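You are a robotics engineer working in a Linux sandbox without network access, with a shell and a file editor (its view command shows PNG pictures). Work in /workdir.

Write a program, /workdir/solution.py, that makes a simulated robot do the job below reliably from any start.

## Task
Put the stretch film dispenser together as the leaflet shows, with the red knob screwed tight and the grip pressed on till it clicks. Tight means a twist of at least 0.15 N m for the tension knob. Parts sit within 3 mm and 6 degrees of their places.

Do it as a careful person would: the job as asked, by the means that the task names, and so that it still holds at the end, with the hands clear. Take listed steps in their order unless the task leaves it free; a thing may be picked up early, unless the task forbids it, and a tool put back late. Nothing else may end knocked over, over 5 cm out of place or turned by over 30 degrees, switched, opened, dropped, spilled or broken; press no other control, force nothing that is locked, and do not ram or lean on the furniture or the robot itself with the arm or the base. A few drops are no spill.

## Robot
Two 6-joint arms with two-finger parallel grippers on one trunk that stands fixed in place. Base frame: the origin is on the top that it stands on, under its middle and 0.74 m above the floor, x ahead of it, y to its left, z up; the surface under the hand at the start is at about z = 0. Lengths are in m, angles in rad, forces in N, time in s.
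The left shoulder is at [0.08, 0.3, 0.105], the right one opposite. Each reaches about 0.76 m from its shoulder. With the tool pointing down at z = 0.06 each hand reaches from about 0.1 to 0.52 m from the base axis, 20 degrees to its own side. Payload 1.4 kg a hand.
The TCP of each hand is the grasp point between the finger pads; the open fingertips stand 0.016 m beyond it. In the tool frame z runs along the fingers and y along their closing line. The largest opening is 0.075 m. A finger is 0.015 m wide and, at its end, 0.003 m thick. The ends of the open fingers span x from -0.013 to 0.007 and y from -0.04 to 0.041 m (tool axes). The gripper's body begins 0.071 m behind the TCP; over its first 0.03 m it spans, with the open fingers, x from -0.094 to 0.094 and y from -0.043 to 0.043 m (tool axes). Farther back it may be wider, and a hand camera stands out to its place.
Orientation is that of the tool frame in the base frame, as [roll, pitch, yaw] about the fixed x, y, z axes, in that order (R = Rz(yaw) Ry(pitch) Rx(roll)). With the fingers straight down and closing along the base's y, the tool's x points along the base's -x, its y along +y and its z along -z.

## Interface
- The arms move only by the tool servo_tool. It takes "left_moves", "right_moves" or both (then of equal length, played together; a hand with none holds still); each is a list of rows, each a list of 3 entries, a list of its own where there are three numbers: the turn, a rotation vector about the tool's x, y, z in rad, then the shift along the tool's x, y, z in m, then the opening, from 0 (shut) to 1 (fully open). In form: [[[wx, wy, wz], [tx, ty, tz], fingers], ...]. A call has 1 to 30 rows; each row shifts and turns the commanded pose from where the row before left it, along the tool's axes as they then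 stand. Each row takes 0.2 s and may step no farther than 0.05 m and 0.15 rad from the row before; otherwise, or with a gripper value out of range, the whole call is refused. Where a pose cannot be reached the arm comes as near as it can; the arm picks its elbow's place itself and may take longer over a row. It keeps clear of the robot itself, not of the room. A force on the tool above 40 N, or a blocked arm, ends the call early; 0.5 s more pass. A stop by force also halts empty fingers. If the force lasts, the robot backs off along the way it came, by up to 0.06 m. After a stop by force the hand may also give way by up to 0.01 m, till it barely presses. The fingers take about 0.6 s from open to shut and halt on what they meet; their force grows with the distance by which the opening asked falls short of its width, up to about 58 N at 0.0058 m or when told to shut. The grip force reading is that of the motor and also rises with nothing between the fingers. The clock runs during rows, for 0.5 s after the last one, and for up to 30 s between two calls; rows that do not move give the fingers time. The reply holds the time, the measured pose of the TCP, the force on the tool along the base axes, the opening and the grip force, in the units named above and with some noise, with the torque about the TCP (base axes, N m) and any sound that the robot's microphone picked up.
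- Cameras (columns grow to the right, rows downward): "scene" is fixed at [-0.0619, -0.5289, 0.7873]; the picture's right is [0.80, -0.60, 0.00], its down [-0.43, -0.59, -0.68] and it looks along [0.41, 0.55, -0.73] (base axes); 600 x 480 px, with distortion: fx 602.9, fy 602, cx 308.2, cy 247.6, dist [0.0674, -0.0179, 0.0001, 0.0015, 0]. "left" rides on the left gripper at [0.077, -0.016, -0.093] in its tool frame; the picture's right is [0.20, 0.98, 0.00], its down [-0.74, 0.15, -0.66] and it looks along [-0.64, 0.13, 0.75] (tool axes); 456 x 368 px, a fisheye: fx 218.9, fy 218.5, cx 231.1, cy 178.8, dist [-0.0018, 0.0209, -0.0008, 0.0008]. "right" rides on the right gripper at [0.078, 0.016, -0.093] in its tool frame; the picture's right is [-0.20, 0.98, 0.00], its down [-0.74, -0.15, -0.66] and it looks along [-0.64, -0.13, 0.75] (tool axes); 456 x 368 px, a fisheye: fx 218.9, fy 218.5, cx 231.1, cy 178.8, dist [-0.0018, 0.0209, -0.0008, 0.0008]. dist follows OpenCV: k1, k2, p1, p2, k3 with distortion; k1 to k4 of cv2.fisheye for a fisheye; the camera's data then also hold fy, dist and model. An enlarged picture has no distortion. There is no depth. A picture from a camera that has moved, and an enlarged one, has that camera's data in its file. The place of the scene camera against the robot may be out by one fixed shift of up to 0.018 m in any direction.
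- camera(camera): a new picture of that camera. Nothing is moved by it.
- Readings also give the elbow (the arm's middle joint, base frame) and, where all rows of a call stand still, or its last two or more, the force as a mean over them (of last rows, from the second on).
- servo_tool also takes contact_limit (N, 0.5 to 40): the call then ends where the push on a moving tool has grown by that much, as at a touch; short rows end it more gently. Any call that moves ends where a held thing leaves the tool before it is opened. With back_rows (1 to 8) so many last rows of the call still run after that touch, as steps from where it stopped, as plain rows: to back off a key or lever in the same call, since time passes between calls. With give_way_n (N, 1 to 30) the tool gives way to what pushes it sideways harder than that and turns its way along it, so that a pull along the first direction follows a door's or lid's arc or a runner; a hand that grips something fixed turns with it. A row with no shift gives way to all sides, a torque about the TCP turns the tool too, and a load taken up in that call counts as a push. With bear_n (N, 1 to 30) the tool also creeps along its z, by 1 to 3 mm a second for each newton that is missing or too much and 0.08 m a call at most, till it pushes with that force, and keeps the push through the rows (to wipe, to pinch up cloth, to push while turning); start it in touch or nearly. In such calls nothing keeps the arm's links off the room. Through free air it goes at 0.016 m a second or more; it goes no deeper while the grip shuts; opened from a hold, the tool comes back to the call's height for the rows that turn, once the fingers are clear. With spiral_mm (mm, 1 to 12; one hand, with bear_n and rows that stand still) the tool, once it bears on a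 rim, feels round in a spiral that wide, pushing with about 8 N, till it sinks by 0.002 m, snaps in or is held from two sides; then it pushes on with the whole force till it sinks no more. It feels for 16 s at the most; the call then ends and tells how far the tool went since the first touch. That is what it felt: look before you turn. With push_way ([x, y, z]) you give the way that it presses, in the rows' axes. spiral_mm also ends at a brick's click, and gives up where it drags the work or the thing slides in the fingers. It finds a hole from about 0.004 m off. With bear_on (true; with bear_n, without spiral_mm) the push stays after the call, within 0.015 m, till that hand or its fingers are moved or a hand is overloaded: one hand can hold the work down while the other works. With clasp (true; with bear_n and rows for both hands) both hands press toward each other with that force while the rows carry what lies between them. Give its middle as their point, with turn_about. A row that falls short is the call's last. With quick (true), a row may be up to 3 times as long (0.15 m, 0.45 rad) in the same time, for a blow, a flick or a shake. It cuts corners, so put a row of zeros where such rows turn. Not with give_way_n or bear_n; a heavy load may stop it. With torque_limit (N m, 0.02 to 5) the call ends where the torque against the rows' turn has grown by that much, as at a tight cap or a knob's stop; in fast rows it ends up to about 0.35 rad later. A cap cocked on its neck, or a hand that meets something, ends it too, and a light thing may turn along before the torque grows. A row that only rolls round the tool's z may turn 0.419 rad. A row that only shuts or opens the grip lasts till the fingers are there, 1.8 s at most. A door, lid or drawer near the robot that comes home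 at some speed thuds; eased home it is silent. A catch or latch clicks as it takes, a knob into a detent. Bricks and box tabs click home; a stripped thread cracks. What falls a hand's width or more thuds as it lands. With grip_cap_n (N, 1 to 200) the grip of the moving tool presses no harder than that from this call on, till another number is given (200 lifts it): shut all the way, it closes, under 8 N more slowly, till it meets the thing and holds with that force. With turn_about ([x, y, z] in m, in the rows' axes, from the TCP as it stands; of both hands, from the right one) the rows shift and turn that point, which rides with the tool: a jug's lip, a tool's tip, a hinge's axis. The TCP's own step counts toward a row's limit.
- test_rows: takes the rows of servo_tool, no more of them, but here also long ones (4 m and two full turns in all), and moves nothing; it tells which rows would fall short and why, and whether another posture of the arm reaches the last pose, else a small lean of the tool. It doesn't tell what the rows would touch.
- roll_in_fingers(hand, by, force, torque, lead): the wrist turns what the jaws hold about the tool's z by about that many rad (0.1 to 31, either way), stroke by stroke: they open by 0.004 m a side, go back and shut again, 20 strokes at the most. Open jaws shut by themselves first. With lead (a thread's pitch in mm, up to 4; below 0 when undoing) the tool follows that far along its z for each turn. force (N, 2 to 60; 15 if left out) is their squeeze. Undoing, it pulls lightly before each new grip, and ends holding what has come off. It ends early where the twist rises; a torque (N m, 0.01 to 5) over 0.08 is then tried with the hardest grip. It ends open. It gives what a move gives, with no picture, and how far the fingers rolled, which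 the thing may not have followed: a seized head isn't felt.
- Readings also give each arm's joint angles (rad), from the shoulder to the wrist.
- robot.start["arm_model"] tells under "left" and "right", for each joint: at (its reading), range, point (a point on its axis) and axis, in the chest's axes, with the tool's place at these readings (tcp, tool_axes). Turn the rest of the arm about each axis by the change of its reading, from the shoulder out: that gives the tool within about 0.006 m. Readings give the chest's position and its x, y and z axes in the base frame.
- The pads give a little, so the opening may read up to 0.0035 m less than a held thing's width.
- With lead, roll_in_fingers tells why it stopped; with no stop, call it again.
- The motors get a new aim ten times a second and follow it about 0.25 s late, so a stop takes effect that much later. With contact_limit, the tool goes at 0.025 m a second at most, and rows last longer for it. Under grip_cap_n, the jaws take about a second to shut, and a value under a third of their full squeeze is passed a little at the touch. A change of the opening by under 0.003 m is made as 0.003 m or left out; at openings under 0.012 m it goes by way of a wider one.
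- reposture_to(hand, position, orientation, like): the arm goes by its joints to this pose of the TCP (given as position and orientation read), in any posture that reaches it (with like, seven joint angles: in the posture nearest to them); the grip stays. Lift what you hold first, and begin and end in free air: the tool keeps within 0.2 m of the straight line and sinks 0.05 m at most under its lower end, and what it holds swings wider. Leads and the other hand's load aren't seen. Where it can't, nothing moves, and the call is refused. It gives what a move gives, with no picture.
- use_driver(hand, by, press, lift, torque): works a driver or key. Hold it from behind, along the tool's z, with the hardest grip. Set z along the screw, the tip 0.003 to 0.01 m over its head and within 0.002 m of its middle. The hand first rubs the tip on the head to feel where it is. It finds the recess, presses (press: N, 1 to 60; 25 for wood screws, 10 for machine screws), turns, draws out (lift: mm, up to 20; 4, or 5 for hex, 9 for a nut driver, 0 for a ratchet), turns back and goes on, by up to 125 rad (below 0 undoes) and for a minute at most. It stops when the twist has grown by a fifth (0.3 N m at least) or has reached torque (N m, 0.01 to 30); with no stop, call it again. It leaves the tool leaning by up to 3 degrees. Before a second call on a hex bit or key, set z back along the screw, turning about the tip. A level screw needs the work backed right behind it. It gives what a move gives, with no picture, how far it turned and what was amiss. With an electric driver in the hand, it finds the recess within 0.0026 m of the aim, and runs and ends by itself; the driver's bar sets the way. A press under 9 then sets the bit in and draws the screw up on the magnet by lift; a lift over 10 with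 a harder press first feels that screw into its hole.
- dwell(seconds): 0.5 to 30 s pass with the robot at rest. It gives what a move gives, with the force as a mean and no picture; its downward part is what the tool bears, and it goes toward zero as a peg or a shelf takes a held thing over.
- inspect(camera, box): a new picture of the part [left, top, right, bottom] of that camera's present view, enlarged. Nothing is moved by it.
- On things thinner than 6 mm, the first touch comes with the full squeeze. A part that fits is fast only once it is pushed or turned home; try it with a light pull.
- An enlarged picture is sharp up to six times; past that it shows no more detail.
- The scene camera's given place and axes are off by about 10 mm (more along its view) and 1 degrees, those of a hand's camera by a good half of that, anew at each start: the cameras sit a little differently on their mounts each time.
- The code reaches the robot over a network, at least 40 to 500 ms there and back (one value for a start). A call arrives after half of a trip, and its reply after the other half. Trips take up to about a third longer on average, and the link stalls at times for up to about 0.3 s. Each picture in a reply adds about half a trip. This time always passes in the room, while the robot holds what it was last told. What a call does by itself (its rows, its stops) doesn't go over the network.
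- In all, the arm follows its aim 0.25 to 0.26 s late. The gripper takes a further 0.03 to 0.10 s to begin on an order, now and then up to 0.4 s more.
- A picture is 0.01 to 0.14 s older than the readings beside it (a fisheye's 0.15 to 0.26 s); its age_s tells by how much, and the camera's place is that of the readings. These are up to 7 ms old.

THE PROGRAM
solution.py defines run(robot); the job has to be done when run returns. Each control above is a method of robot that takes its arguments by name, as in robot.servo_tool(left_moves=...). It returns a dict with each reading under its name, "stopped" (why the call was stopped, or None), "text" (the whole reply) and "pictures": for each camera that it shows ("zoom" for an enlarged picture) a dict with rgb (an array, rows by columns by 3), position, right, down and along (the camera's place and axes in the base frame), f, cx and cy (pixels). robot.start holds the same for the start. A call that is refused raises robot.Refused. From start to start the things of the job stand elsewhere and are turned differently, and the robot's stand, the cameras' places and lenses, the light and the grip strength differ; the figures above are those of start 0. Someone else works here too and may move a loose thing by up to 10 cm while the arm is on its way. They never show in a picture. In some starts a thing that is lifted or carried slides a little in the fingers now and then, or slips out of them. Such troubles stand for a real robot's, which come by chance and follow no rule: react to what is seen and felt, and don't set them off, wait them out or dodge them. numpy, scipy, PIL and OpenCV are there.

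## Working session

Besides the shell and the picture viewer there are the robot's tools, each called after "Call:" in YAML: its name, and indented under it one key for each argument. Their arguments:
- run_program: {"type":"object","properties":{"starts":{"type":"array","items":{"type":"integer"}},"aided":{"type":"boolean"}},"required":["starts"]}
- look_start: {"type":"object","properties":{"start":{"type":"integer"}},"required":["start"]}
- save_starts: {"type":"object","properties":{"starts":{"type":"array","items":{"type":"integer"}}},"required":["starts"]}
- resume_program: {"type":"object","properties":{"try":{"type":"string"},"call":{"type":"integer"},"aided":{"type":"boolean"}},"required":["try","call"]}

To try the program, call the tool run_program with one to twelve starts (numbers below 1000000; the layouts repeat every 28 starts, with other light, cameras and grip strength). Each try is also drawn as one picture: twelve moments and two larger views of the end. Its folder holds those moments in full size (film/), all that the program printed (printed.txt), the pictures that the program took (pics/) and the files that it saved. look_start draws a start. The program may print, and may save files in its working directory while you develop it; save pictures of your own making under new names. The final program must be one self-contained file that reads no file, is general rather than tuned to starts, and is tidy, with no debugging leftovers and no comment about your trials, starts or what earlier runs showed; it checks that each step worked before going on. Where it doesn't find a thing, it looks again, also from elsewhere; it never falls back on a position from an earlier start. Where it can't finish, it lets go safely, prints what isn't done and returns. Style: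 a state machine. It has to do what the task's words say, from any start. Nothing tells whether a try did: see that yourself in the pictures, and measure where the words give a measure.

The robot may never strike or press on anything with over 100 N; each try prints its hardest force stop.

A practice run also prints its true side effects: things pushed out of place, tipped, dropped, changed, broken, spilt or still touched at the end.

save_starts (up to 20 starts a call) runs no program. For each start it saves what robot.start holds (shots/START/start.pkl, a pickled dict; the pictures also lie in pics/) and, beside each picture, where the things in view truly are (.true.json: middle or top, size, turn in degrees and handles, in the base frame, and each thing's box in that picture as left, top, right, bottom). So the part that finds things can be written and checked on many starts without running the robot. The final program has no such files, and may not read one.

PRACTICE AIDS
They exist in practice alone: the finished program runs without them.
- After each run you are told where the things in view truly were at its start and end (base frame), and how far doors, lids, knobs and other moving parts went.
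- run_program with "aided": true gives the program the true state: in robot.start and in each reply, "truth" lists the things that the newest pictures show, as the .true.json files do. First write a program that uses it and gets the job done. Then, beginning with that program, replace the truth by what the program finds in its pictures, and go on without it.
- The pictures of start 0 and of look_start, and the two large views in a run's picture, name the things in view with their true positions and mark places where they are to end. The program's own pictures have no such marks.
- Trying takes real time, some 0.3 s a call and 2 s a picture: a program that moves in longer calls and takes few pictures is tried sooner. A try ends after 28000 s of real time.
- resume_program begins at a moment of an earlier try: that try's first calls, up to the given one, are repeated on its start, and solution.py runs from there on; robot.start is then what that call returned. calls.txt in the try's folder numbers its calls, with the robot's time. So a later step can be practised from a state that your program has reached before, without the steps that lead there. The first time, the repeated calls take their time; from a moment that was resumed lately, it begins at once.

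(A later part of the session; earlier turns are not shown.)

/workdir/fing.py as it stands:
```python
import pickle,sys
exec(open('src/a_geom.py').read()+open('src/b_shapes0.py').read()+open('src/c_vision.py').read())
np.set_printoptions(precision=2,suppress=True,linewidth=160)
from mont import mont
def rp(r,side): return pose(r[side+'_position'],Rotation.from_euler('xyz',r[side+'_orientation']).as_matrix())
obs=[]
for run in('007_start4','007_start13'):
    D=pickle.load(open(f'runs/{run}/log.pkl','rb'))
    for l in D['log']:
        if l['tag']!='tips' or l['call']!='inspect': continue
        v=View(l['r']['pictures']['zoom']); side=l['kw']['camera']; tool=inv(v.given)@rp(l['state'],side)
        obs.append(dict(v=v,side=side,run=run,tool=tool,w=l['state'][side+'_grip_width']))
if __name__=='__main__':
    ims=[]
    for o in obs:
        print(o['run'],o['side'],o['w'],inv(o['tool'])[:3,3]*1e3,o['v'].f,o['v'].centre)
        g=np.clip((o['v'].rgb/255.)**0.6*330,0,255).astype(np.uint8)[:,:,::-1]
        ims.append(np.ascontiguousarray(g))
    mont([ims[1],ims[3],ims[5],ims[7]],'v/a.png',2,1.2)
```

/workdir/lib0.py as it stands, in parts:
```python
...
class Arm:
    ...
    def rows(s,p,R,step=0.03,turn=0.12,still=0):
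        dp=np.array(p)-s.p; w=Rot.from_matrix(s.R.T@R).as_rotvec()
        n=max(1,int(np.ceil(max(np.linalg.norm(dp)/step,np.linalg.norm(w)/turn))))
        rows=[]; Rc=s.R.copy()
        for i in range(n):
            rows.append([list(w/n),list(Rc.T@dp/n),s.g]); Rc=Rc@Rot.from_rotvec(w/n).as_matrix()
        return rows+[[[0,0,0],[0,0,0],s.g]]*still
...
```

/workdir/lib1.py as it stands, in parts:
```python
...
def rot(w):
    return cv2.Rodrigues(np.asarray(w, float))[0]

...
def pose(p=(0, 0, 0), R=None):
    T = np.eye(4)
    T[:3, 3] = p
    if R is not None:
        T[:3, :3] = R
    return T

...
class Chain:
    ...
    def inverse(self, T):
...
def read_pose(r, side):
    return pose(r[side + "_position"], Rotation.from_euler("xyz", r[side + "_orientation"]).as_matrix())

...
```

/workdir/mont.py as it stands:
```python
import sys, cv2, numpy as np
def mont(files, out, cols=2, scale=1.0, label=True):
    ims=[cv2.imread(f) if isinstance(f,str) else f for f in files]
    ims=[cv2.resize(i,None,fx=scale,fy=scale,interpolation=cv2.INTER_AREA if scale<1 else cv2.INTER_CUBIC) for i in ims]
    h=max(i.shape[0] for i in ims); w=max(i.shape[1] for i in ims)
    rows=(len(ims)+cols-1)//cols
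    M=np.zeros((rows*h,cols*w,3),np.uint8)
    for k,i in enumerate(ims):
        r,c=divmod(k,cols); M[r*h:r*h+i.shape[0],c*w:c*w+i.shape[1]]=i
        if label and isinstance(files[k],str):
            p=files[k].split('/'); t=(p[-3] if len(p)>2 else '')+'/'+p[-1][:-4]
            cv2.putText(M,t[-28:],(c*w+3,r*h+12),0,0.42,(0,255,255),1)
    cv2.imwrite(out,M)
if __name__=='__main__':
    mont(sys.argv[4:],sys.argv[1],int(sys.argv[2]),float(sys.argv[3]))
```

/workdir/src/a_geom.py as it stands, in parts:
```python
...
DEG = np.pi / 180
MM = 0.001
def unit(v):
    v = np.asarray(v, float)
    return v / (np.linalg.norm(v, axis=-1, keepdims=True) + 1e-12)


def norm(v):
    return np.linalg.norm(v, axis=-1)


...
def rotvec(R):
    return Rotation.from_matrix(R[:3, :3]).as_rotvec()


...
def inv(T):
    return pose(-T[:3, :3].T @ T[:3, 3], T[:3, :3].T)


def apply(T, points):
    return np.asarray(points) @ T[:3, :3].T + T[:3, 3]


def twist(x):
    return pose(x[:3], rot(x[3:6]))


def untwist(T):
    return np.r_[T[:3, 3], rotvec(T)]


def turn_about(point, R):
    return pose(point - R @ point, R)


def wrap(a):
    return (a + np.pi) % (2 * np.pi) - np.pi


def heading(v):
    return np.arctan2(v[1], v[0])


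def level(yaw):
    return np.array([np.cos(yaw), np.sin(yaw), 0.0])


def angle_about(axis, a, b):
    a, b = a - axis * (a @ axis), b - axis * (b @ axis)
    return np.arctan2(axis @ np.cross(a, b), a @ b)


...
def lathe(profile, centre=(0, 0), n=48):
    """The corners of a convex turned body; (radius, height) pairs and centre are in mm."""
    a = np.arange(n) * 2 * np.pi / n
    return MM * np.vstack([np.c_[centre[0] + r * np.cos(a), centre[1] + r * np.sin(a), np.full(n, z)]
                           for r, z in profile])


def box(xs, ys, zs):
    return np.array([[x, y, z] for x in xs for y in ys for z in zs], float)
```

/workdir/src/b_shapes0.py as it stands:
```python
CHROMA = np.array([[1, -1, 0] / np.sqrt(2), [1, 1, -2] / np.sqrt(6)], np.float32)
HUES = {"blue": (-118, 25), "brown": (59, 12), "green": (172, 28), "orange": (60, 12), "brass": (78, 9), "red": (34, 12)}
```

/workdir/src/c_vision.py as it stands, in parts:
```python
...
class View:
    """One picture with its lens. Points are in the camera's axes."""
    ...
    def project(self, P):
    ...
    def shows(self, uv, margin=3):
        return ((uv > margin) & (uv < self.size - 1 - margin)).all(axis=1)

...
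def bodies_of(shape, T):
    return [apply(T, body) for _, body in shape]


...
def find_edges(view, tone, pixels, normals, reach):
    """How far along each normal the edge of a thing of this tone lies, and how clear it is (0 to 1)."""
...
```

View /workdir/v/a.png

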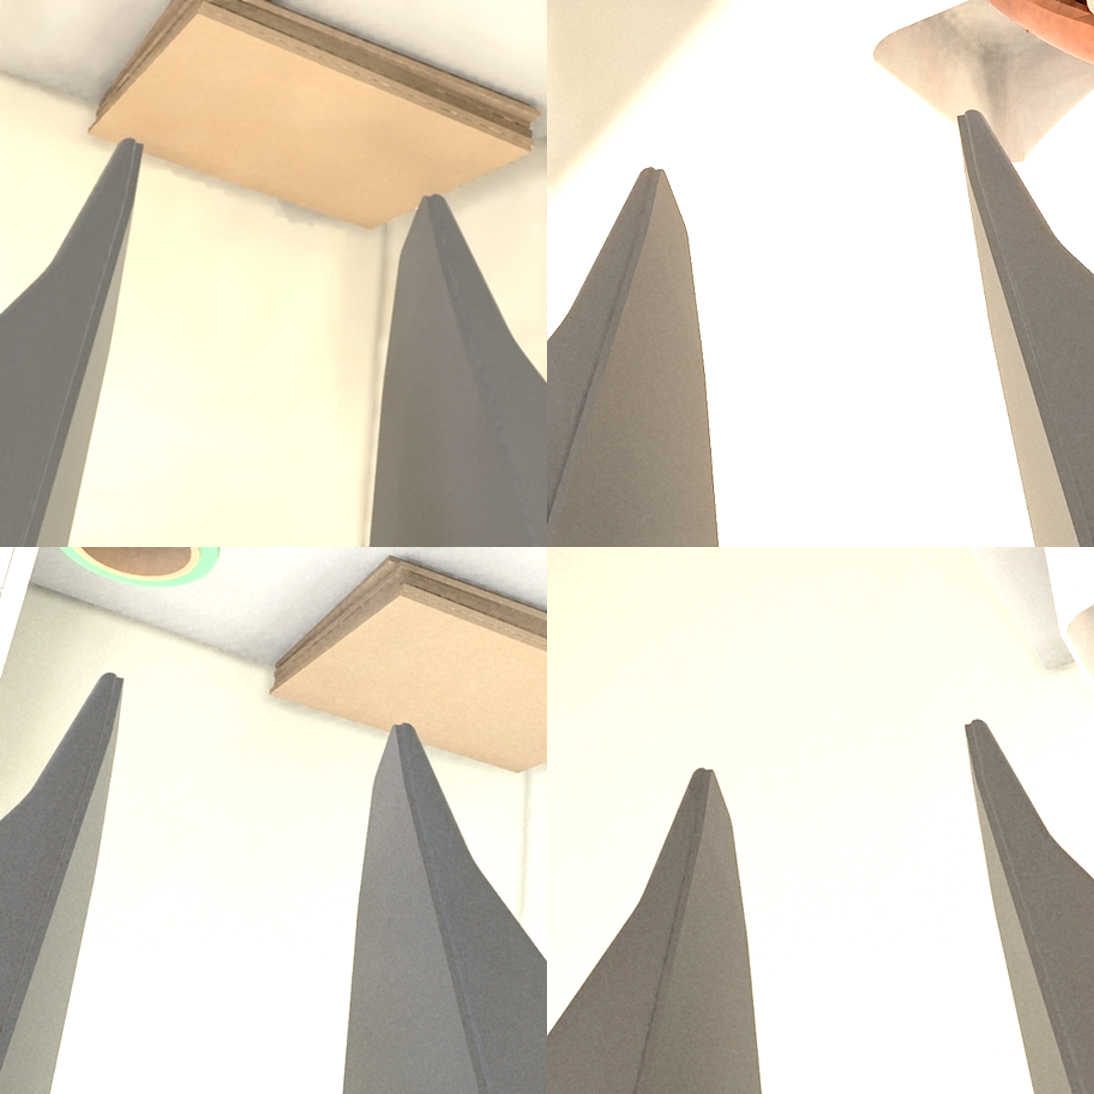

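```bash
cd /workdir && cat > fing2.py <<'EOF'
from fing import *
names='xt zt t0 xk zk tk xb tb x2 z2 z3 gap'.split()
d0=np.array([4,16,3, 7,-5,6, 7,20, -13,9, -20,0.])
def curve(d,w,s):
    xt,zt,t0,xk,zk,tk,xb,tb,x2,z2,z3,gap=d
    P=np.array([[xb,tb,-45],[xk,tk,zk],[xt,t0,zt],[xt,0,zt],[x2,0,z2],[-60,0,z3]],float)
    P[:,1]=s*(P[:,1]+gap+w*500); return P*MM
for o in obs:
    v=o['v']; L=v.smooth.mean(2)
    # silhouette from the two bottom corners' dark blobs
    lo=np.median(L[-40:,:15]); hi=np.median(L[-60:,215:240]); lo2=np.median(L[-40:,-15:])
    m=(L<(max(lo,lo2)*0.6+hi*0.4))&(norm(v.chroma-np.median(v.chroma[-40:,:15].reshape(-1,2),0))<0.2)
    m=cv2.morphologyEx(m.astype(np.uint8),cv2.MORPH_OPEN,np.ones((3,3),np.uint8))
    C=sorted(cv2.findContours(m,cv2.RETR_EXTERNAL,cv2.CHAIN_APPROX_NONE)[0],key=cv2.contourArea)[-2:]
    C=sorted([c[:,0].astype(float) for c in C],key=lambda c:c[:,0].mean()); o['C']=[]
    for c in C:
        t=np.roll(c,-3,0)-np.roll(c,3,0); n=unit(np.c_[-t[:,1],t[:,0]])
        k=v.shows(c,5); c,n=c[k][::3],n[k][::3]
        off,cl=find_edges(v,'dark',c,n,4); o['C'].append((c+n*off[:,None])[cl>0.5])
def segd(p,U):
    a,b=U[:-1],U[1:]; t=np.clip(((p[:,None]-a)*(b-a)).sum(2)/((b-a)**2).sum(1),0,1); e=p[:,None]-(a+(b-a)*t[...,None]); D=norm(e); k=D.argmin(1); r=np.arange(len(p))
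    s=(b-a)[k]; return D[r,k]*np.sign(s[:,0]*e[r,k,1]-s[:,1]*e[r,k,0])
sig=np.array([5,.05,.3,2,9,9,1,20,2,9,30,.5])
def res(x):
    d=x[:12]; out=[(d-d0)/sig*3]
    for i,o in enumerate(obs):
        m=x[12+6*(i//2):18+6*(i//2)]; T=o['tool']; T=twist(m*np.r_[[MM]*3,[DEG]*3])@T
        for s,c in zip((-1,1),o['C']): out.append(segd(c,o['v'].project(apply(T,curve(d,o['w'],s))))/2)
        if i%2==0: out.append(m/np.r_[[4]*3,[.5]*3]*3)
    return np.concatenate(out)
x=np.r_[d0,np.zeros(24)]
for fs in(20,3,0.5): x=least_squares(res,x,loss='soft_l1',f_scale=fs).x
print(dict(zip(names,x[:12].round(2)))); print(x[12:].reshape(4,6)); r=res(x); print(np.median(np.abs(r))*2,np.percentile(np.abs(r),90)*2)
ims=[]
for i,o in enumerate(obs):
    im=np.ascontiguousarray(o['v'].rgb[:,:,::-1]).copy(); T=twist(x[12+6*(i//2):18+6*(i//2)]*np.r_[[MM]*3,[DEG]*3])@o['tool']
    for s,c in zip((-1,1),o['C']):
        for p in c: cv2.circle(im,tuple(p.round().astype(int)),1,(0,0,255),-1)
        cv2.polylines(im,[(o['v'].project(apply(T,curve(x[:12],o['w'],s)))*8).astype(np.int32)],False,(0,255,0),1,cv2.LINE_AA,3)
    ims.append(im)
mont(ims,'v/a.png',4,0.75)
EOF
python3 fing2.py
```

```text
{'xt': np.float64(23.1), 'zt': np.float64(16.0), 't0': np.float64(24.45), 'xk': np.float64(1.74), 'zk': np.float64(8.77), 'tk': np.float64(2.45), 'xb': np.float64(6.99), 'tb': np.float64(10.62), 'x2': np.float64(-11.67), 'z2': np.float64(4.31), 'z3': np.float64(-67.32), 'gap': np.float64(0.41)}
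[[  1.05  -8.49   6.91   0.06   0.04   1.16]
 [ -1.67  -9.42   1.22   0.67  -0.06  -0.99]
 [ -2.47 -12.32  12.92  -0.27  -0.17   0.68]
 [  1.11  -8.23  22.96  -1.24   0.49  -1.14]]
0.9045588711867901 4.722976339241907
```

View /workdir/v/a.png

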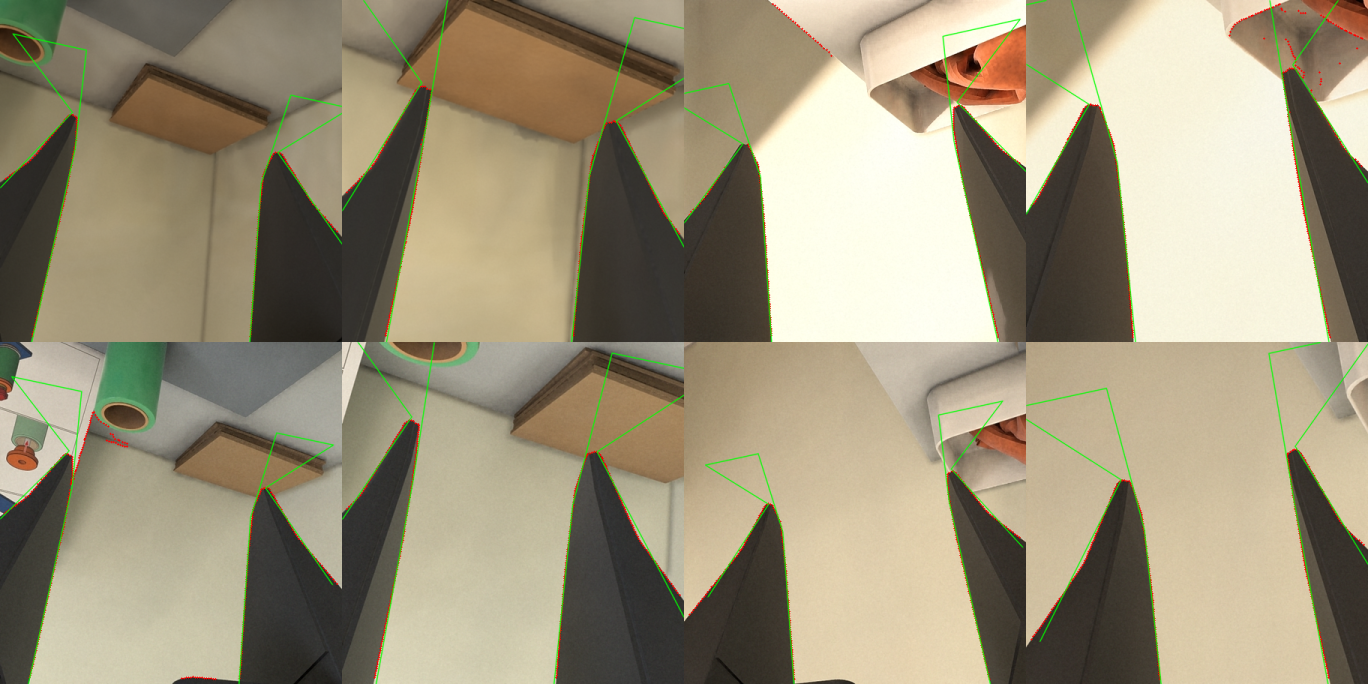

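```bash
cd /workdir && python3 - <<'EOF'
s=open('fing2.py').read()
s=s.replace("x=np.r_[d0,np.zeros(24)]\nfor fs in(20,3,0.5): x=least_squares(res,x,loss='soft_l1',f_scale=fs).x",
"""tips=np.array([[[73,114],[277,152]],[[425,87],[614,121]],[[745,144],[957,105]],[[1094,104],[1290,68]],[[69,455],[265,488]],[[412,421],[593,452]],[[770,503],[951,472]],[[1127,480],[1293,450]]],float)
tips=(tips-np.array([[i%4*342,i//4*342] for i in range(8)])[:,None])/0.75
x=np.r_[d0,np.zeros(24)]
for k in range(4):
    f=lambda m:np.concatenate([(obs[i]['v'].project(apply(obs[i]['tool'],MM*np.array([[4,s*(obs[i]['w']*500+1.5),16] for s in(-1,1)]))+m*MM)-tips[i]).ravel() for i in(2*k,2*k+1)])
    r=least_squares(f,np.zeros(3)); x[12+6*k:15+6*k]=r.x; print(r.x,r.fun)
for i,o in enumerate(obs):
    T=twist(x[12+6*(i//2):18+6*(i//2)]*np.r_[[MM]*3,[DEG]*3])@o['tool']
    o['C']=[c[(np.abs(segd(c,o['v'].project(apply(T,curve(d0,o['w'],s)))))<22)&(c[:,1]>t[1]-3)] for s,c,t in zip((-1,1),o['C'],tips[i])]
n=sum(len(c) for o in obs for c in o['C'])
res0=res
for fs in(6,2,0.7,0.4):
    def res(x):
        out=[(x[:12]-d0)/sig]
        for i,o in enumerate(obs):
            m=x[12+6*(i//2):18+6*(i//2)]; T=twist(m*np.r_[[MM]*3,[DEG]*3])@o['tool']
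            for s,c in zip((-1,1),o['C']):
                e=segd(c,o['v'].project(apply(T,curve(x[:12],o['w'],s)))); out.append(np.sign(e)*np.sqrt(np.log1p((e/fs)**2))*fs/2)
            if i%2==0: out.append(m/np.r_[[4]*3,[.5]*3])
        return np.concatenate(out)
    x=least_squares(res,x).x
res=res0""")
open('fing2.py','w').write(s)
EOF
python3 fing2.py
```

```text
[ 0.91 -1.23 -1.05] [-0.52  2.    0.88 -0.89  0.26  0.35 -0.44 -1.08]
[-1.1  -3.64 -5.9 ] [-0.88 -1.51 -0.21  0.01  0.37 -0.37  0.24  1.16]
[-3.42 -4.04  4.48] [-1.32 -1.81 -0.5  -0.05  1.26  0.24 -0.23  0.87]
[ 2.99  1.65 16.56] [ 0.56 -0.22 -0.08  0.63 -0.78 -1.46  0.5   1.16]
{'xt': np.float64(3.8), 'zt': np.float64(16.0), 't0': np.float64(2.85), 'xk': np.float64(4.24), 'zk': np.float64(-11.84), 'tk': np.float64(7.49), 'xb': np.float64(6.4), 'tb': np.float64(18.95), 'x2': np.float64(-8.87), 'z2': np.float64(15.93), 'z3': np.float64(-54.48), 'gap': np.float64(0.2)}
[[ 1.55 -1.76 -0.39 -0.13 -0.34  0.4 ]
 [-2.17 -3.04 -6.39  0.28  0.28 -0.5 ]
 [-3.63 -3.48  4.49  0.31  0.16 -0.03]
 [ 2.92  1.19 15.16 -0.19 -0.14 -0.59]]
0.37434533478764354 2.3902541809739795
```

View /workdir/v/a.png

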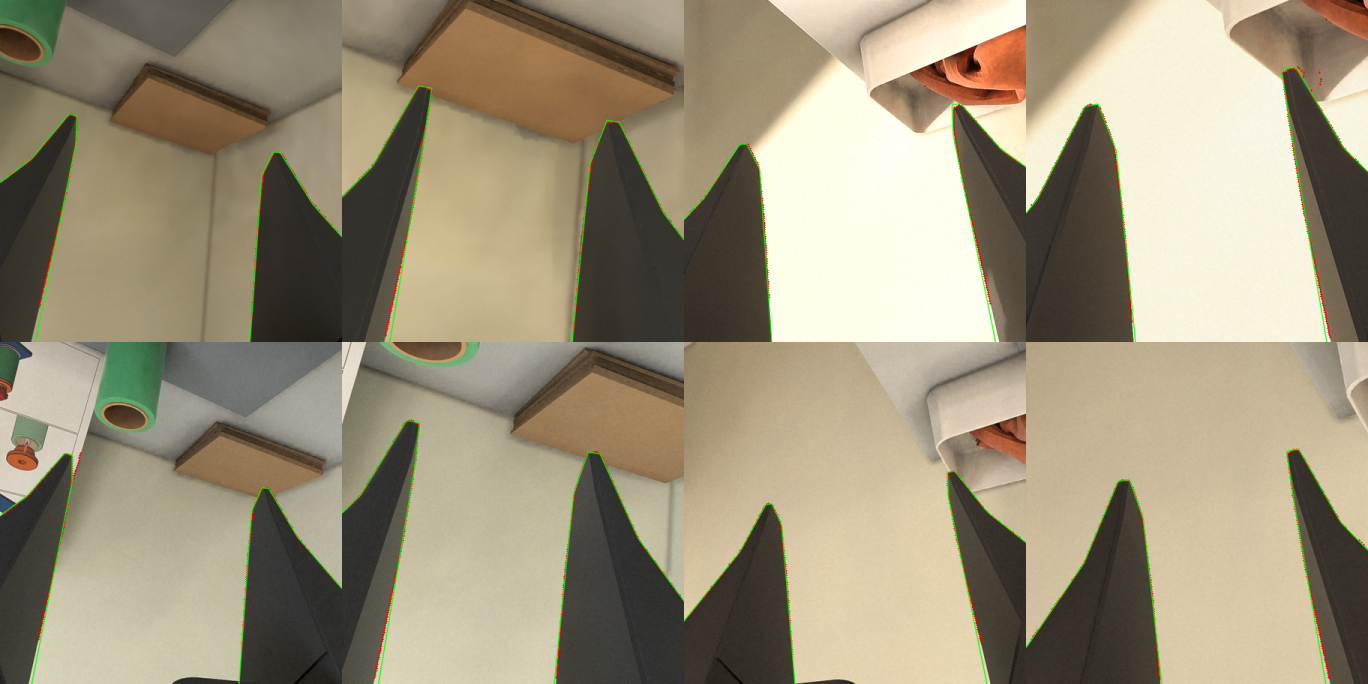

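```bash
cd /workdir
cat > fr.py <<'EOF'
from lib1 import *
np.set_printoptions(precision=1,suppress=True,linewidth=170)
for run in('006_start0','006_start4','006_start8','007_start13'):
    D=pickle.load(open(f'runs/{run}/log.pkl','rb'))
    for side in('left','right'):
        ch=Chain(D['start'],side); C=read_pose(D['start'],side); E=[];V=[]; qprev=ch.inverse(C)
        for l in D['log']:
            if l['call']!='servo_tool' or side+'_moves' not in l['kw']: continue
            if l['r']['stopped'] or 'out of reach' in l['r']['text']: break
            qs=[ch.inverse(C)]
            for w,t,g in l['kw'][side+'_moves']:
                C=C@pose(t,rot(w)); qs.append(ch.inverse(C))
            q=ch.inverse(read_pose(l['r'],side)); d=np.diff(qs,axis=0); d=d[np.abs(d).max(1)>1e-4]
            if len(d)==0: continue
            E.append((qs[-1]-q)*1e3); V.append(d[-2:].sum(0)*1e3)
        E,V=np.array(E),np.array(V)
        print(run,side,len(E))
        print('   +',np.array([np.median(E[V[:,j]>15,j]) if (V[:,j]>15).any() else np.nan for j in range(6)]),np.array([np.std(E[V[:,j]>15,j]) if (V[:,j]>15).any() else np.nan for j in range(6)]))
        print('   -',np.array([np.median(E[V[:,j]<-15,j]) if (V[:,j]<-15).any() else np.nan for j in range(6)]),np.array([np.std(E[V[:,j]<-15,j]) if (V[:,j]<-15).any() else np.nan for j in range(6)]))
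print(D['log'][1]['r']['text']); print({k:v for k,v in D['log'][1]['r'].items() if k.startswith('left')})
EOF
python3 fr.py
```

```text
006_start0 left 26
   + [2.9 4.4 5.2 4.1 2.3 3.7] [3.7 6.3 8.5 6.8 4.5 2.9]
   - [-2.1 -2.3 -3.5 -3.2 -3.1 -2.4] [ 3.4  4.5 13.7  5.9  1.9  2.5]
006_start0 right 20
   + [-0.6  6.6 -5.4  6.1  2.2 -1.8] [2.8 3.  7.8 4.4 1.4 1.8]
   - [-2.8 -0.9 -8.4 -0.5 -5.2 -5.8] [4.9 5.4 5.4 5.3 2.8 2. ]
006_start4 left 23
   + [0.3 6.  1.2 4.5 0.8 2.2] [2.9 4.4 7.7 3.  2.  3. ]
   - [-5.  -2.8 -6.7 -2.6 -5.9 -5.5] [1.4 4.4 5.3 5.9 1.3 1.6]
006_start4 right 20
   + [3.2 8.7 5.1 4.5 6.1 6.4] [2.  3.3 3.4 5.4 2.1 1.7]
   - [-2.9 -5.8 -9.8 -1.5 -4.4 -2.8] [2.4 2.  6.9 3.9 2.9 1.9]
006_start8 left 21
   + [4.5 4.1 4.8 3.9 7.4 2.9] [4.1 3.9 8.  3.8 2.1 4.2]
   - [-1.1 -0.3 -5.5 -3.1 -3.1 -1.6] [3.8 3.2 4.7 3.8 1.7 2.7]
006_start8 right 14
   + [2.3 2.9 1.4 2.2 5.3 2.3] [2.1 6.7 4.6 2.6 0.  0. ]
   - [-4.5 -4.1  0.3 -2.4 -1.4 -0.3] [ 4.4  4.5 13.3  6.7  0.   3. ]
007_start13 left 5
   + [0.5 5.8 4.  7.9 2.9 0.7] [0.  0.  6.3 0.6 0.  0. ]
   - [-0.6 -0.1 -9.9 -4.4 -1.6 -1.2] [0.9 1.4 2.6 2.6 0.  0. ]
007_start13 right 11
   + [8.  0.3 3.3 2.2 nan nan] [2.5 1.2 3.2 1.4 nan nan]
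   - [-1.6 -2.9 -3.6 -2.1  nan  nan] [1.9 1.7 1.1 3.7 nan nan]
clock: 3.3
left_position: [0.2785, 0.3785, 0.2406]
left_orientation: [-3.138, 0.518, -2.794]
left_wrist_force: [0.6, 0.5, -0.2]
left_ft_torque: [0.0, 0.01, -0.03]
left_grip_width: 0.075
left_grasp_force: 0.0
left_joint angles: [-0.347, -0.353, 0.0, 1.676, 1.302, 1.569, 0.002]
left_elbow: [-0.0069, 0.276, 0.3531]
right_position: [0.3978, -0.2967, 0.1179]
right_orientation: [3.14, -0.037, 3.138]
right_wrist_force: [-0.3, 0.0, 0.2]
right_ft_torque: [0.02, 0.03, 0.01]
right_grip_width: 0.075
right_grasp_force: 0.0
right_joint angles: [0.007, 0.466, 0.0, 1.283, 1.429, 1.569, 0.01]
right_elbow: [0.1989, -0.2989, 0.3412]
left joints allow a turn about the tool's z of: [2.269, -2.269]
chest position: [-0.0, 0.0001, 0.1051]
chest axes: [[1.0, 0.0, 0.0], [0.0, 1.0, 0.0], [0.0, 0.0, 1.0]]
{'left_position': [0.2785, 0.3785, 0.2406], 'left_orientation': [-3.138, 0.518, -2.794], 'left_wrist_force': [0.6, 0.5, -0.2], 'left_ft_torque': [0.0, 0.01, -0.03], 'left_grip_width': 0.075, 'left_grasp_force': 0.0, 'left_joint angles': [-0.347, -0.353, 0.0, 1.676, 1.302, 1.569, 0.002], 'left_elbow': [-0.0069, 0.276, 0.3531], "left joints allow a turn about the tool's z of": [2.269, -2.269]}
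```

```bash
cd /workdir && rm src/b_shapes0.py.bak 2>/dev/null; mv src/b_shapes0.py b_shapes0.py && sed -i "s#src/b_shapes0.py#b_shapes0.py#" dims.py fing.py && cat > src/b_things.py <<'EOF'
# ---------------------------------------------------------------- the things

BOARD = 0.012
PLATE = 0.008
SPINDLE_X, SPINDLE_TOP = 0.042, 0.156
POST_X, POST_TOP = -0.056, 0.105
FULL_OPENING = 0.075
TIP = np.array([-0.002, 0.0, 0.016])

CHROMA = np.array([[1, -1, 0] / np.sqrt(2), [1, 1, -2] / np.sqrt(6)], np.float32)
HUES = {"blue": (-118, 25), "brown": (59, 12), "green": (172, 28), "orange": (60, 12), "brass": (78, 9), "red": (34, 12)}


def puck(radius, low, high, edge):
    return lathe([(radius - edge, low), (radius, low + edge), (radius, high - edge), (radius - edge, high)])


class Kind:
    """A sort of part. Its origin is the middle of its foot, and its z is up once it is fitted.

    Given in mm: seat, the height of its foot in the frame; width, where it is gripped; tip, the
    height of the fingertips on it. tilt is how far the hand best leans with it, in degrees."""

    def __init__(self, name, tone, bodies, seat=0, width=0, tip=0, tilt=0, squeeze=25):
        self.name, self.tone, self.squeeze = name, tone, squeeze
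        self.seat, self.width, self.tip, self.tilt = seat * MM, width * MM, tip * MM, tilt * DEG
        self.shape = [(tone, body) for body in bodies]
        self.corners = np.vstack(bodies)
        self.height, self.radius = self.corners[:, 2].max(), norm(self.corners[:, :2]).max()
        self.middle = Z * self.height / 2
        self.solids = list({(0, 0, 0, round(norm(b[:, :2]).max(), 4), b[:, 2].min(), b[:, 2].max()) for b in bodies})
        self.opening = min(FULL_OPENING, max(self.width + 0.022, 2 * self.radius + 0.016))


DISC = Kind("brake disc", "brown", [puck(22, 0, 9, 0.6)], seat=8, width=44, tip=5, tilt=33)
BLACK_PLUG = Kind("black core plug", "dark", [puck(29, 0, 5.5, 0.6), lathe([(18.6, 5.5), (18.6, 20.6), (16, 27)])],
                  seat=17, width=37.2, tip=11, tilt=30)
ROLL = Kind("stretch film roll", "green", [puck(28.1, 0, 100, 1.3)], seat=22.5, width=56, tip=59, tilt=30, squeeze=20)
ORANGE_PLUG = Kind("orange core plug", "orange", [lathe([(16, 0), (18.6, 6), (18.6, 20)]), puck(28, 20, 29, 0.6)],
                   seat=102.5, width=56, tip=25, tilt=24)
COLLAR = Kind("thrust collar", "brass", [puck(15, 0, 9, 0.75)], seat=131.5, width=30, tip=5, tilt=24)
KNOB = Kind("tension knob", "red",
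            [puck(11, 0, 10.5, 0.5), lathe([(18.4, 10), (18.4, 21.7), (15.4, 25)])]
            + [lathe([(7.4, 10), (7.4, 21.7), (4.4, 25)], 14.1 * level(k * np.pi / 3), 24) for k in range(6)],
            seat=140.5, width=38.5, tip=7, tilt=22)
GRIP = Kind("rubber grip", "dark", [lathe([(18.3, 0), (18.3, 6.4), (15.7, 12.3)]), lathe([(15.7, 12.3), (15.7, 107.8), (13.5, 110)])],
            seat=8, width=31.4, tip=62, squeeze=20)
STACK = [DISC, BLACK_PLUG, ROLL, ORANGE_PLUG, COLLAR, KNOB]
PARTS = STACK + [GRIP]

FRAME = Kind("dispenser frame", "blue",
             [np.vstack([lathe([(7.5, 0), (7.5, 7.2), (6.7, 8)], (x, y), 24) for x in (-77.5, 77.5) for y in (-32.5, 32.5)])])
FRAME.solids = [(0, 0.092, 0.047, 0.005, 0, PLATE), (SPINDLE_X, 0, 0, 0.005, 0, SPINDLE_TOP), (POST_X, 0, 0, 0.008, 0, POST_TOP)]


def seat_of(kind, height=None):
    """A part's pose in the frame: seated, or with its foot at this height."""
    return pose([POST_X if kind is GRIP else SPINDLE_X, 0, kind.seat if height is None else height])


def moved(shape, T):
    return [(tone, apply(T, body)) for tone, body in shape]


def frame_shape(fitted):
    """The frame with these parts on it, as seen from above and from the side of the post."""
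    shape, top = list(FRAME.shape), PLATE / MM
    for kind in STACK:
        if kind in fitted:
            shape += moved(kind.shape, seat_of(kind))
            top = (kind.seat + kind.height) / MM
    for radius, low, high in ((5, top, 136), (4, max(top, 136), SPINDLE_TOP / MM)):
        if low < high:
            shape.append(("steel", lathe([(radius, low), (radius, high - 0.5), (radius - 0.5, high)], (SPINDLE_X / MM, 0), 24)))
    if GRIP in fitted:
        return shape + moved(GRIP.shape, seat_of(GRIP))
    return shape + [("steel", lathe([(8, PLATE / MM), (8, POST_TOP / MM)], (POST_X / MM, 0), 24))]


def finger_shape(opening):
    """The fingers in tool axes; each row is a cross-section: z, front x, back x, thickness."""
    sections = np.array([(16, 3.8, -8.9, 2.85), (-11.8, 4.2, -29, 7.5), (-45, 6.4, -53, 19), (-60, 7, -94, 24)]) * MM
    bodies = []
    for pair in zip(sections, sections[1:]):
        for side in (-1, 1):
            body = np.array([(x, y, z) for z, front, back, thick in pair
                             for x, y in ((front, 0), (front, thick), (back, 0), (back, 0.00285))])
            body[:, 1] = side * (body[:, 1] + opening / 2 + 0.0002)
            bodies.append(body)
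    return [("dark" if k < 4 else None, body) for k, body in enumerate(bodies)]


def hand_points(opening):
    """Points on the outside of the hand and its camera, in tool axes."""
    points = []
    for z in np.linspace(0.016, -0.06, 13):
        back = np.interp(z, [-0.045, 0.016], [-0.094, -0.009])
        front, thick = np.interp(z, [0, 0.016], [0.007, 0.004]), np.interp(z, [-0.06, -0.012, 0.016], [0.027, 0.008, 0.003])
        for x in np.linspace(front, back, 2 + int((front - back) / 0.014)):
            points += [(x, side * (opening / 2 + y), z) for side in (-1, 1) for y in (0, thick)]
    palm = box(np.linspace(-0.094, 0.007, 11), np.linspace(-0.043, 0.043, 9), [-0.06])
    body = box(np.linspace(-0.094, 0.007, 5), [-0.043, 0, 0.043], [-0.085, -0.11])
    camera = box([0.025, 0.045, 0.065, 0.082, 0.098], np.linspace(-0.032, 0.032, 5), [-0.09, -0.12])
    return np.vstack([points, palm, body, camera])


EOF
cat > src/d_arm.py <<'EOF'
# ---------------------------------------------------------------- the arms

class Setback(Exception):
    """A step did not work."""


class Chain:
    """An arm's kinematics. Its fourth reading is the third joint; the third reading never moves."""

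    JOINTS = [0, 1, 3, 4, 5, 6]

    def __init__(self, start, side):
        model, chest = start["arm_model"][side], np.array(start["chest position"])
        self.at = np.array(model["at"])[self.JOINTS]
        self.range = np.array(model["range"])[self.JOINTS]
        self.points = np.array(model["point"])[self.JOINTS] + chest
        self.axes = unit(np.array(model["axis"])[self.JOINTS])
        self.tool = pose(model["tcp"] + chest, Rotation.from_matrix(np.array(model["tool_axes"]).T).as_matrix())
        self.wrist = self.points[5] + self.axes[5] * ((self.points[4] - self.points[5]) @ self.axes[5])
        self.wrist_in_tool = apply(inv(self.tool), self.wrist)

    def forward(self, q):
        T = np.eye(4)
        for point, axis, angle in zip(self.points, self.axes, q - self.at):
            T = T @ turn_about(point, rot(axis * angle))
        return T @ self.tool

    def inverse(self, T):
        P, A, across = self.points, self.axes, self.axes[1]
        wrist = apply(T, self.wrist_in_tool)
        swivel = angle_about(A[0], self.wrist - P[0], wrist - P[0])
        back = rot(-A[0] * swivel)
        wrist, turn = P[0] + back @ (wrist - P[0]), back @ T[:3, :3] @ self.tool[:3, :3].T
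        pitch = angle_about(across, A[5], turn @ A[5])
        span = wrist - rot(across * pitch) @ (self.wrist - P[3]) - P[1]
        upper, fore = P[2] - P[1], P[3] - P[2]
        a, b, c = norm([upper, fore, span])
        if not abs(a - b) < c < a + b:
            return None
        elbow = np.arccos((c * c - a * a - b * b) / (2 * a * b)) - angle_about(across, upper, fore)
        shoulder = angle_about(across, upper + rot(across * elbow) @ fore, span)
        turn = rot(-across * pitch) @ turn
        sideways = angle_about(A[4], A[5], turn @ A[5])
        roll = angle_about(A[5], across, rot(-A[4] * sideways) @ turn @ across)
        middle = self.range.mean(axis=1)
        return middle + wrap(self.at + [swivel, shoulder, elbow, pitch - shoulder - elbow, sideways, roll] - middle)


def straight(start, goal, step=0.02):
    w, d = rotvec(inv(start) @ goal), goal[:3, 3] - start[:3, 3]
    n = int(max(norm(d) / step, norm(w) / 0.08)) + 1
    return [pose(start[:3, 3] + d * t, start[:3, :3] @ rot(w * t)) for t in np.arange(1, n + 1) / n]


def raised(T, by):
    return pose(Z * by) @ T


class Arm:
    """One arm with its camera. Poses are true ones: the joints' offsets are allowed for."""

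    def __init__(self, robot, readings, side):
        self.robot, self.readings, self.side = robot, readings, side
        self.chain = Chain(robot.start, side)
        self.base = self.chain.points[0]
        self.outward = np.sign(self.base[1])
        self.offsets = np.zeros(6)
        self.lens = View(robot.start["pictures"][side])
        self.given_mount = self.mount = inv(self.read_pose) @ self.lens.given
        self.opening = FULL_OPENING
        self.load, self.held = None, None

    def read(self, name):
        return np.array(self.readings[f"{self.side}_{name}"])

    @property
    def read_pose(self):
        return pose(self.read("position"), Rotation.from_euler("xyz", self.read("orientation")).as_matrix())

    @property
    def width(self):
        return float(self.read("grip_width"))

    @property
    def tool(self):
        return self.chain.forward(self.chain.inverse(self.read_pose) + self.offsets)

    def joints(self, T):
        q = self.chain.inverse(T)
        return None if q is None else q - self.offsets

    def slack(self, T):
        """How far the joints stay from their ends at this pose."""
        q = self.joints(T)
        return -1.0 if q is None else min((q - self.chain.range[:, 0]).min(), (self.chain.range[:, 1] - q).min())

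    def bearing(self, point):
        return heading(point - self.base)

    def arc(self, start, goal):
        """The poses along an even move of the joints."""
        a, b = self.chain.inverse(start), self.chain.inverse(goal)
        n = int(np.abs(b - a) @ [16, 14, 12, 10, 8, 8] * 0.6) + 1
        while True:
            path = [start] + [self.chain.forward(a + (b - a) * t) for t in np.arange(1, n + 1) / n]
            steps = np.array([untwist(inv(p) @ q) for p, q in zip(path, path[1:])])
            excess = max(norm(steps[:, :3]).max() / 0.032, norm(steps[:, 3:]).max() / 0.13)
            if excess <= 1:
                return path[1:]
            n = int(n * excess) + 1

    def play(self, rows, **limits):
        """Run rows; tells whether they all ran."""
        for first in range(0, len(rows), 30):
            reply = self.robot.servo_tool(**{self.side + "_moves": rows[first:first + 30]}, **limits)
            self.readings.update(reply)
            if reply["stopped"] or "out of reach" in reply["text"]:
                return False
        return True

    def row(self, step=np.eye(4)):
        return [list(rotvec(step)), list(step[:3, 3]), 0.0 if self.load else self.opening / FULL_OPENING]

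    def follow(self, path, rest=0, **limits):
        """Take the tool through these poses, and rest for some rows."""
        joints = [self.joints(T) for T in path]
        if any(q is None for q in joints):
            raise Setback("a pose is out of reach")
        poses = [self.read_pose] + [self.chain.forward(q) for q in joints]
        return self.play([self.row(inv(a) @ b) for a, b in zip(poses, poses[1:])] + [self.row()] * rest, **limits)

    def line(self, goal, step=0.02, rest=0, **limits):
        return self.follow(straight(self.tool, goal, step), rest, **limits)

    def settle(self, goal, within=0.0005, tries=4, point=TIP):
        """Nudge the tool against its friction until a point of it is where the goal has it."""
        for _ in range(tries):
            if norm(apply(self.tool, point) - apply(goal, point)) < within:
                break
            self.line(goal, rest=1)

    def open(self, opening):
        self.load, self.opening = None, opening
        self.play([self.row()] * 2)

    def shut(self, kind, squeeze):
        self.load = kind
        self.play([self.row()] * 3, grip_cap_n=squeeze)

    def look(self, points=None, margin=0.0):
        """A picture, enlarged round these points if any are given; None if they are out of view."""
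        if points is None:
            data = self.robot.camera(camera=self.side)["pictures"][self.side]
        else:
            near = apply(inv(self.tool @ self.mount), points)
            uv, grow = self.lens.project(near), 4 + margin * self.lens.f[0] / norm(near.mean(axis=0))
            low, high = np.maximum(uv.min(axis=0) - grow, 0), np.minimum(uv.max(axis=0) + grow, self.lens.size)
            if (high - low).min() < 16:
                return None
            data = self.robot.inspect(camera=self.side, box=[int(v) for v in np.r_[low, high]])["pictures"]["zoom"]
        view = View(data)
        view.joints = self.chain.inverse(view.given @ inv(self.given_mount))
        view.tool = self.chain.forward(view.joints + self.offsets)
        view.camera = view.tool @ self.mount
        view.fingers = bodies_of(finger_shape(self.width), inv(self.mount))
        return view


EOF
python3 - <<'EOF'
import pickle
D=pickle.load(open('/workdir/runs/007_start4/log.pkl','rb'))
l=D['log'][3]; print(l['r'].keys(), l['r']['text']); print({k:v for k,v in l['r']['pictures']['zoom'].items() if k!='rgb'})
print({k:v for k,v in D['start']['pictures']['left'].items() if k!='rgb'})
EOF
cat runs/007_start4/calls.txt | head -20
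```

```text
dict_keys(['stopped', 'text', '2.13 times; it has an f, cx and cy of its own', 'truth', 'pictures']) 2.13 times; it has an f, cx and cy of its own
{'position': array([0.1784, 0.3251, 0.2818]), 'right': array([-0.4974,  0.8618, -0.0999]), 'down': array([0.2328, 0.2434, 0.9416]), 'along': array([ 0.8358,  0.445 , -0.3217]), 'f': 466.9, 'cx': 232.1, 'cy': 235.9, 'age_s': 0.222}
{'position': array([0.3223, 0.2807, 0.2055]), 'right': array([-2.032e-01,  9.792e-01, -7.000e-04]), 'down': array([0.755 , 0.1572, 0.6366]), 'along': array([ 0.6235,  0.1289, -0.7712]), 'f': 218.9, 'cx': 231.1, 'cy': 178.8, 'fy': 218.5, 'dist': array([-0.0018,  0.0209, -0.0008,  0.0008]), 'model': 'fisheye', 'age_s': 0.23}
1 1.4 s servo_tool
2 3.5 s servo_tool
3 5.0 s servo_tool
4 5.1 s inspect
5 6.9 s servo_tool
6 7.0 s inspect
7 8.8 s servo_tool
8 10.0 s servo_tool
9 12.1 s servo_tool
10 13.6 s servo_tool
11 13.7 s inspect
12 15.5 s servo_tool
13 15.6 s inspect
14 17.4 s servo_tool
15 18.4 s servo_tool
16 20.3 s servo_tool
17 20.5 s inspect
18 22.2 s servo_tool
19 24.5 s servo_tool
20 26.4 s servo_tool
```

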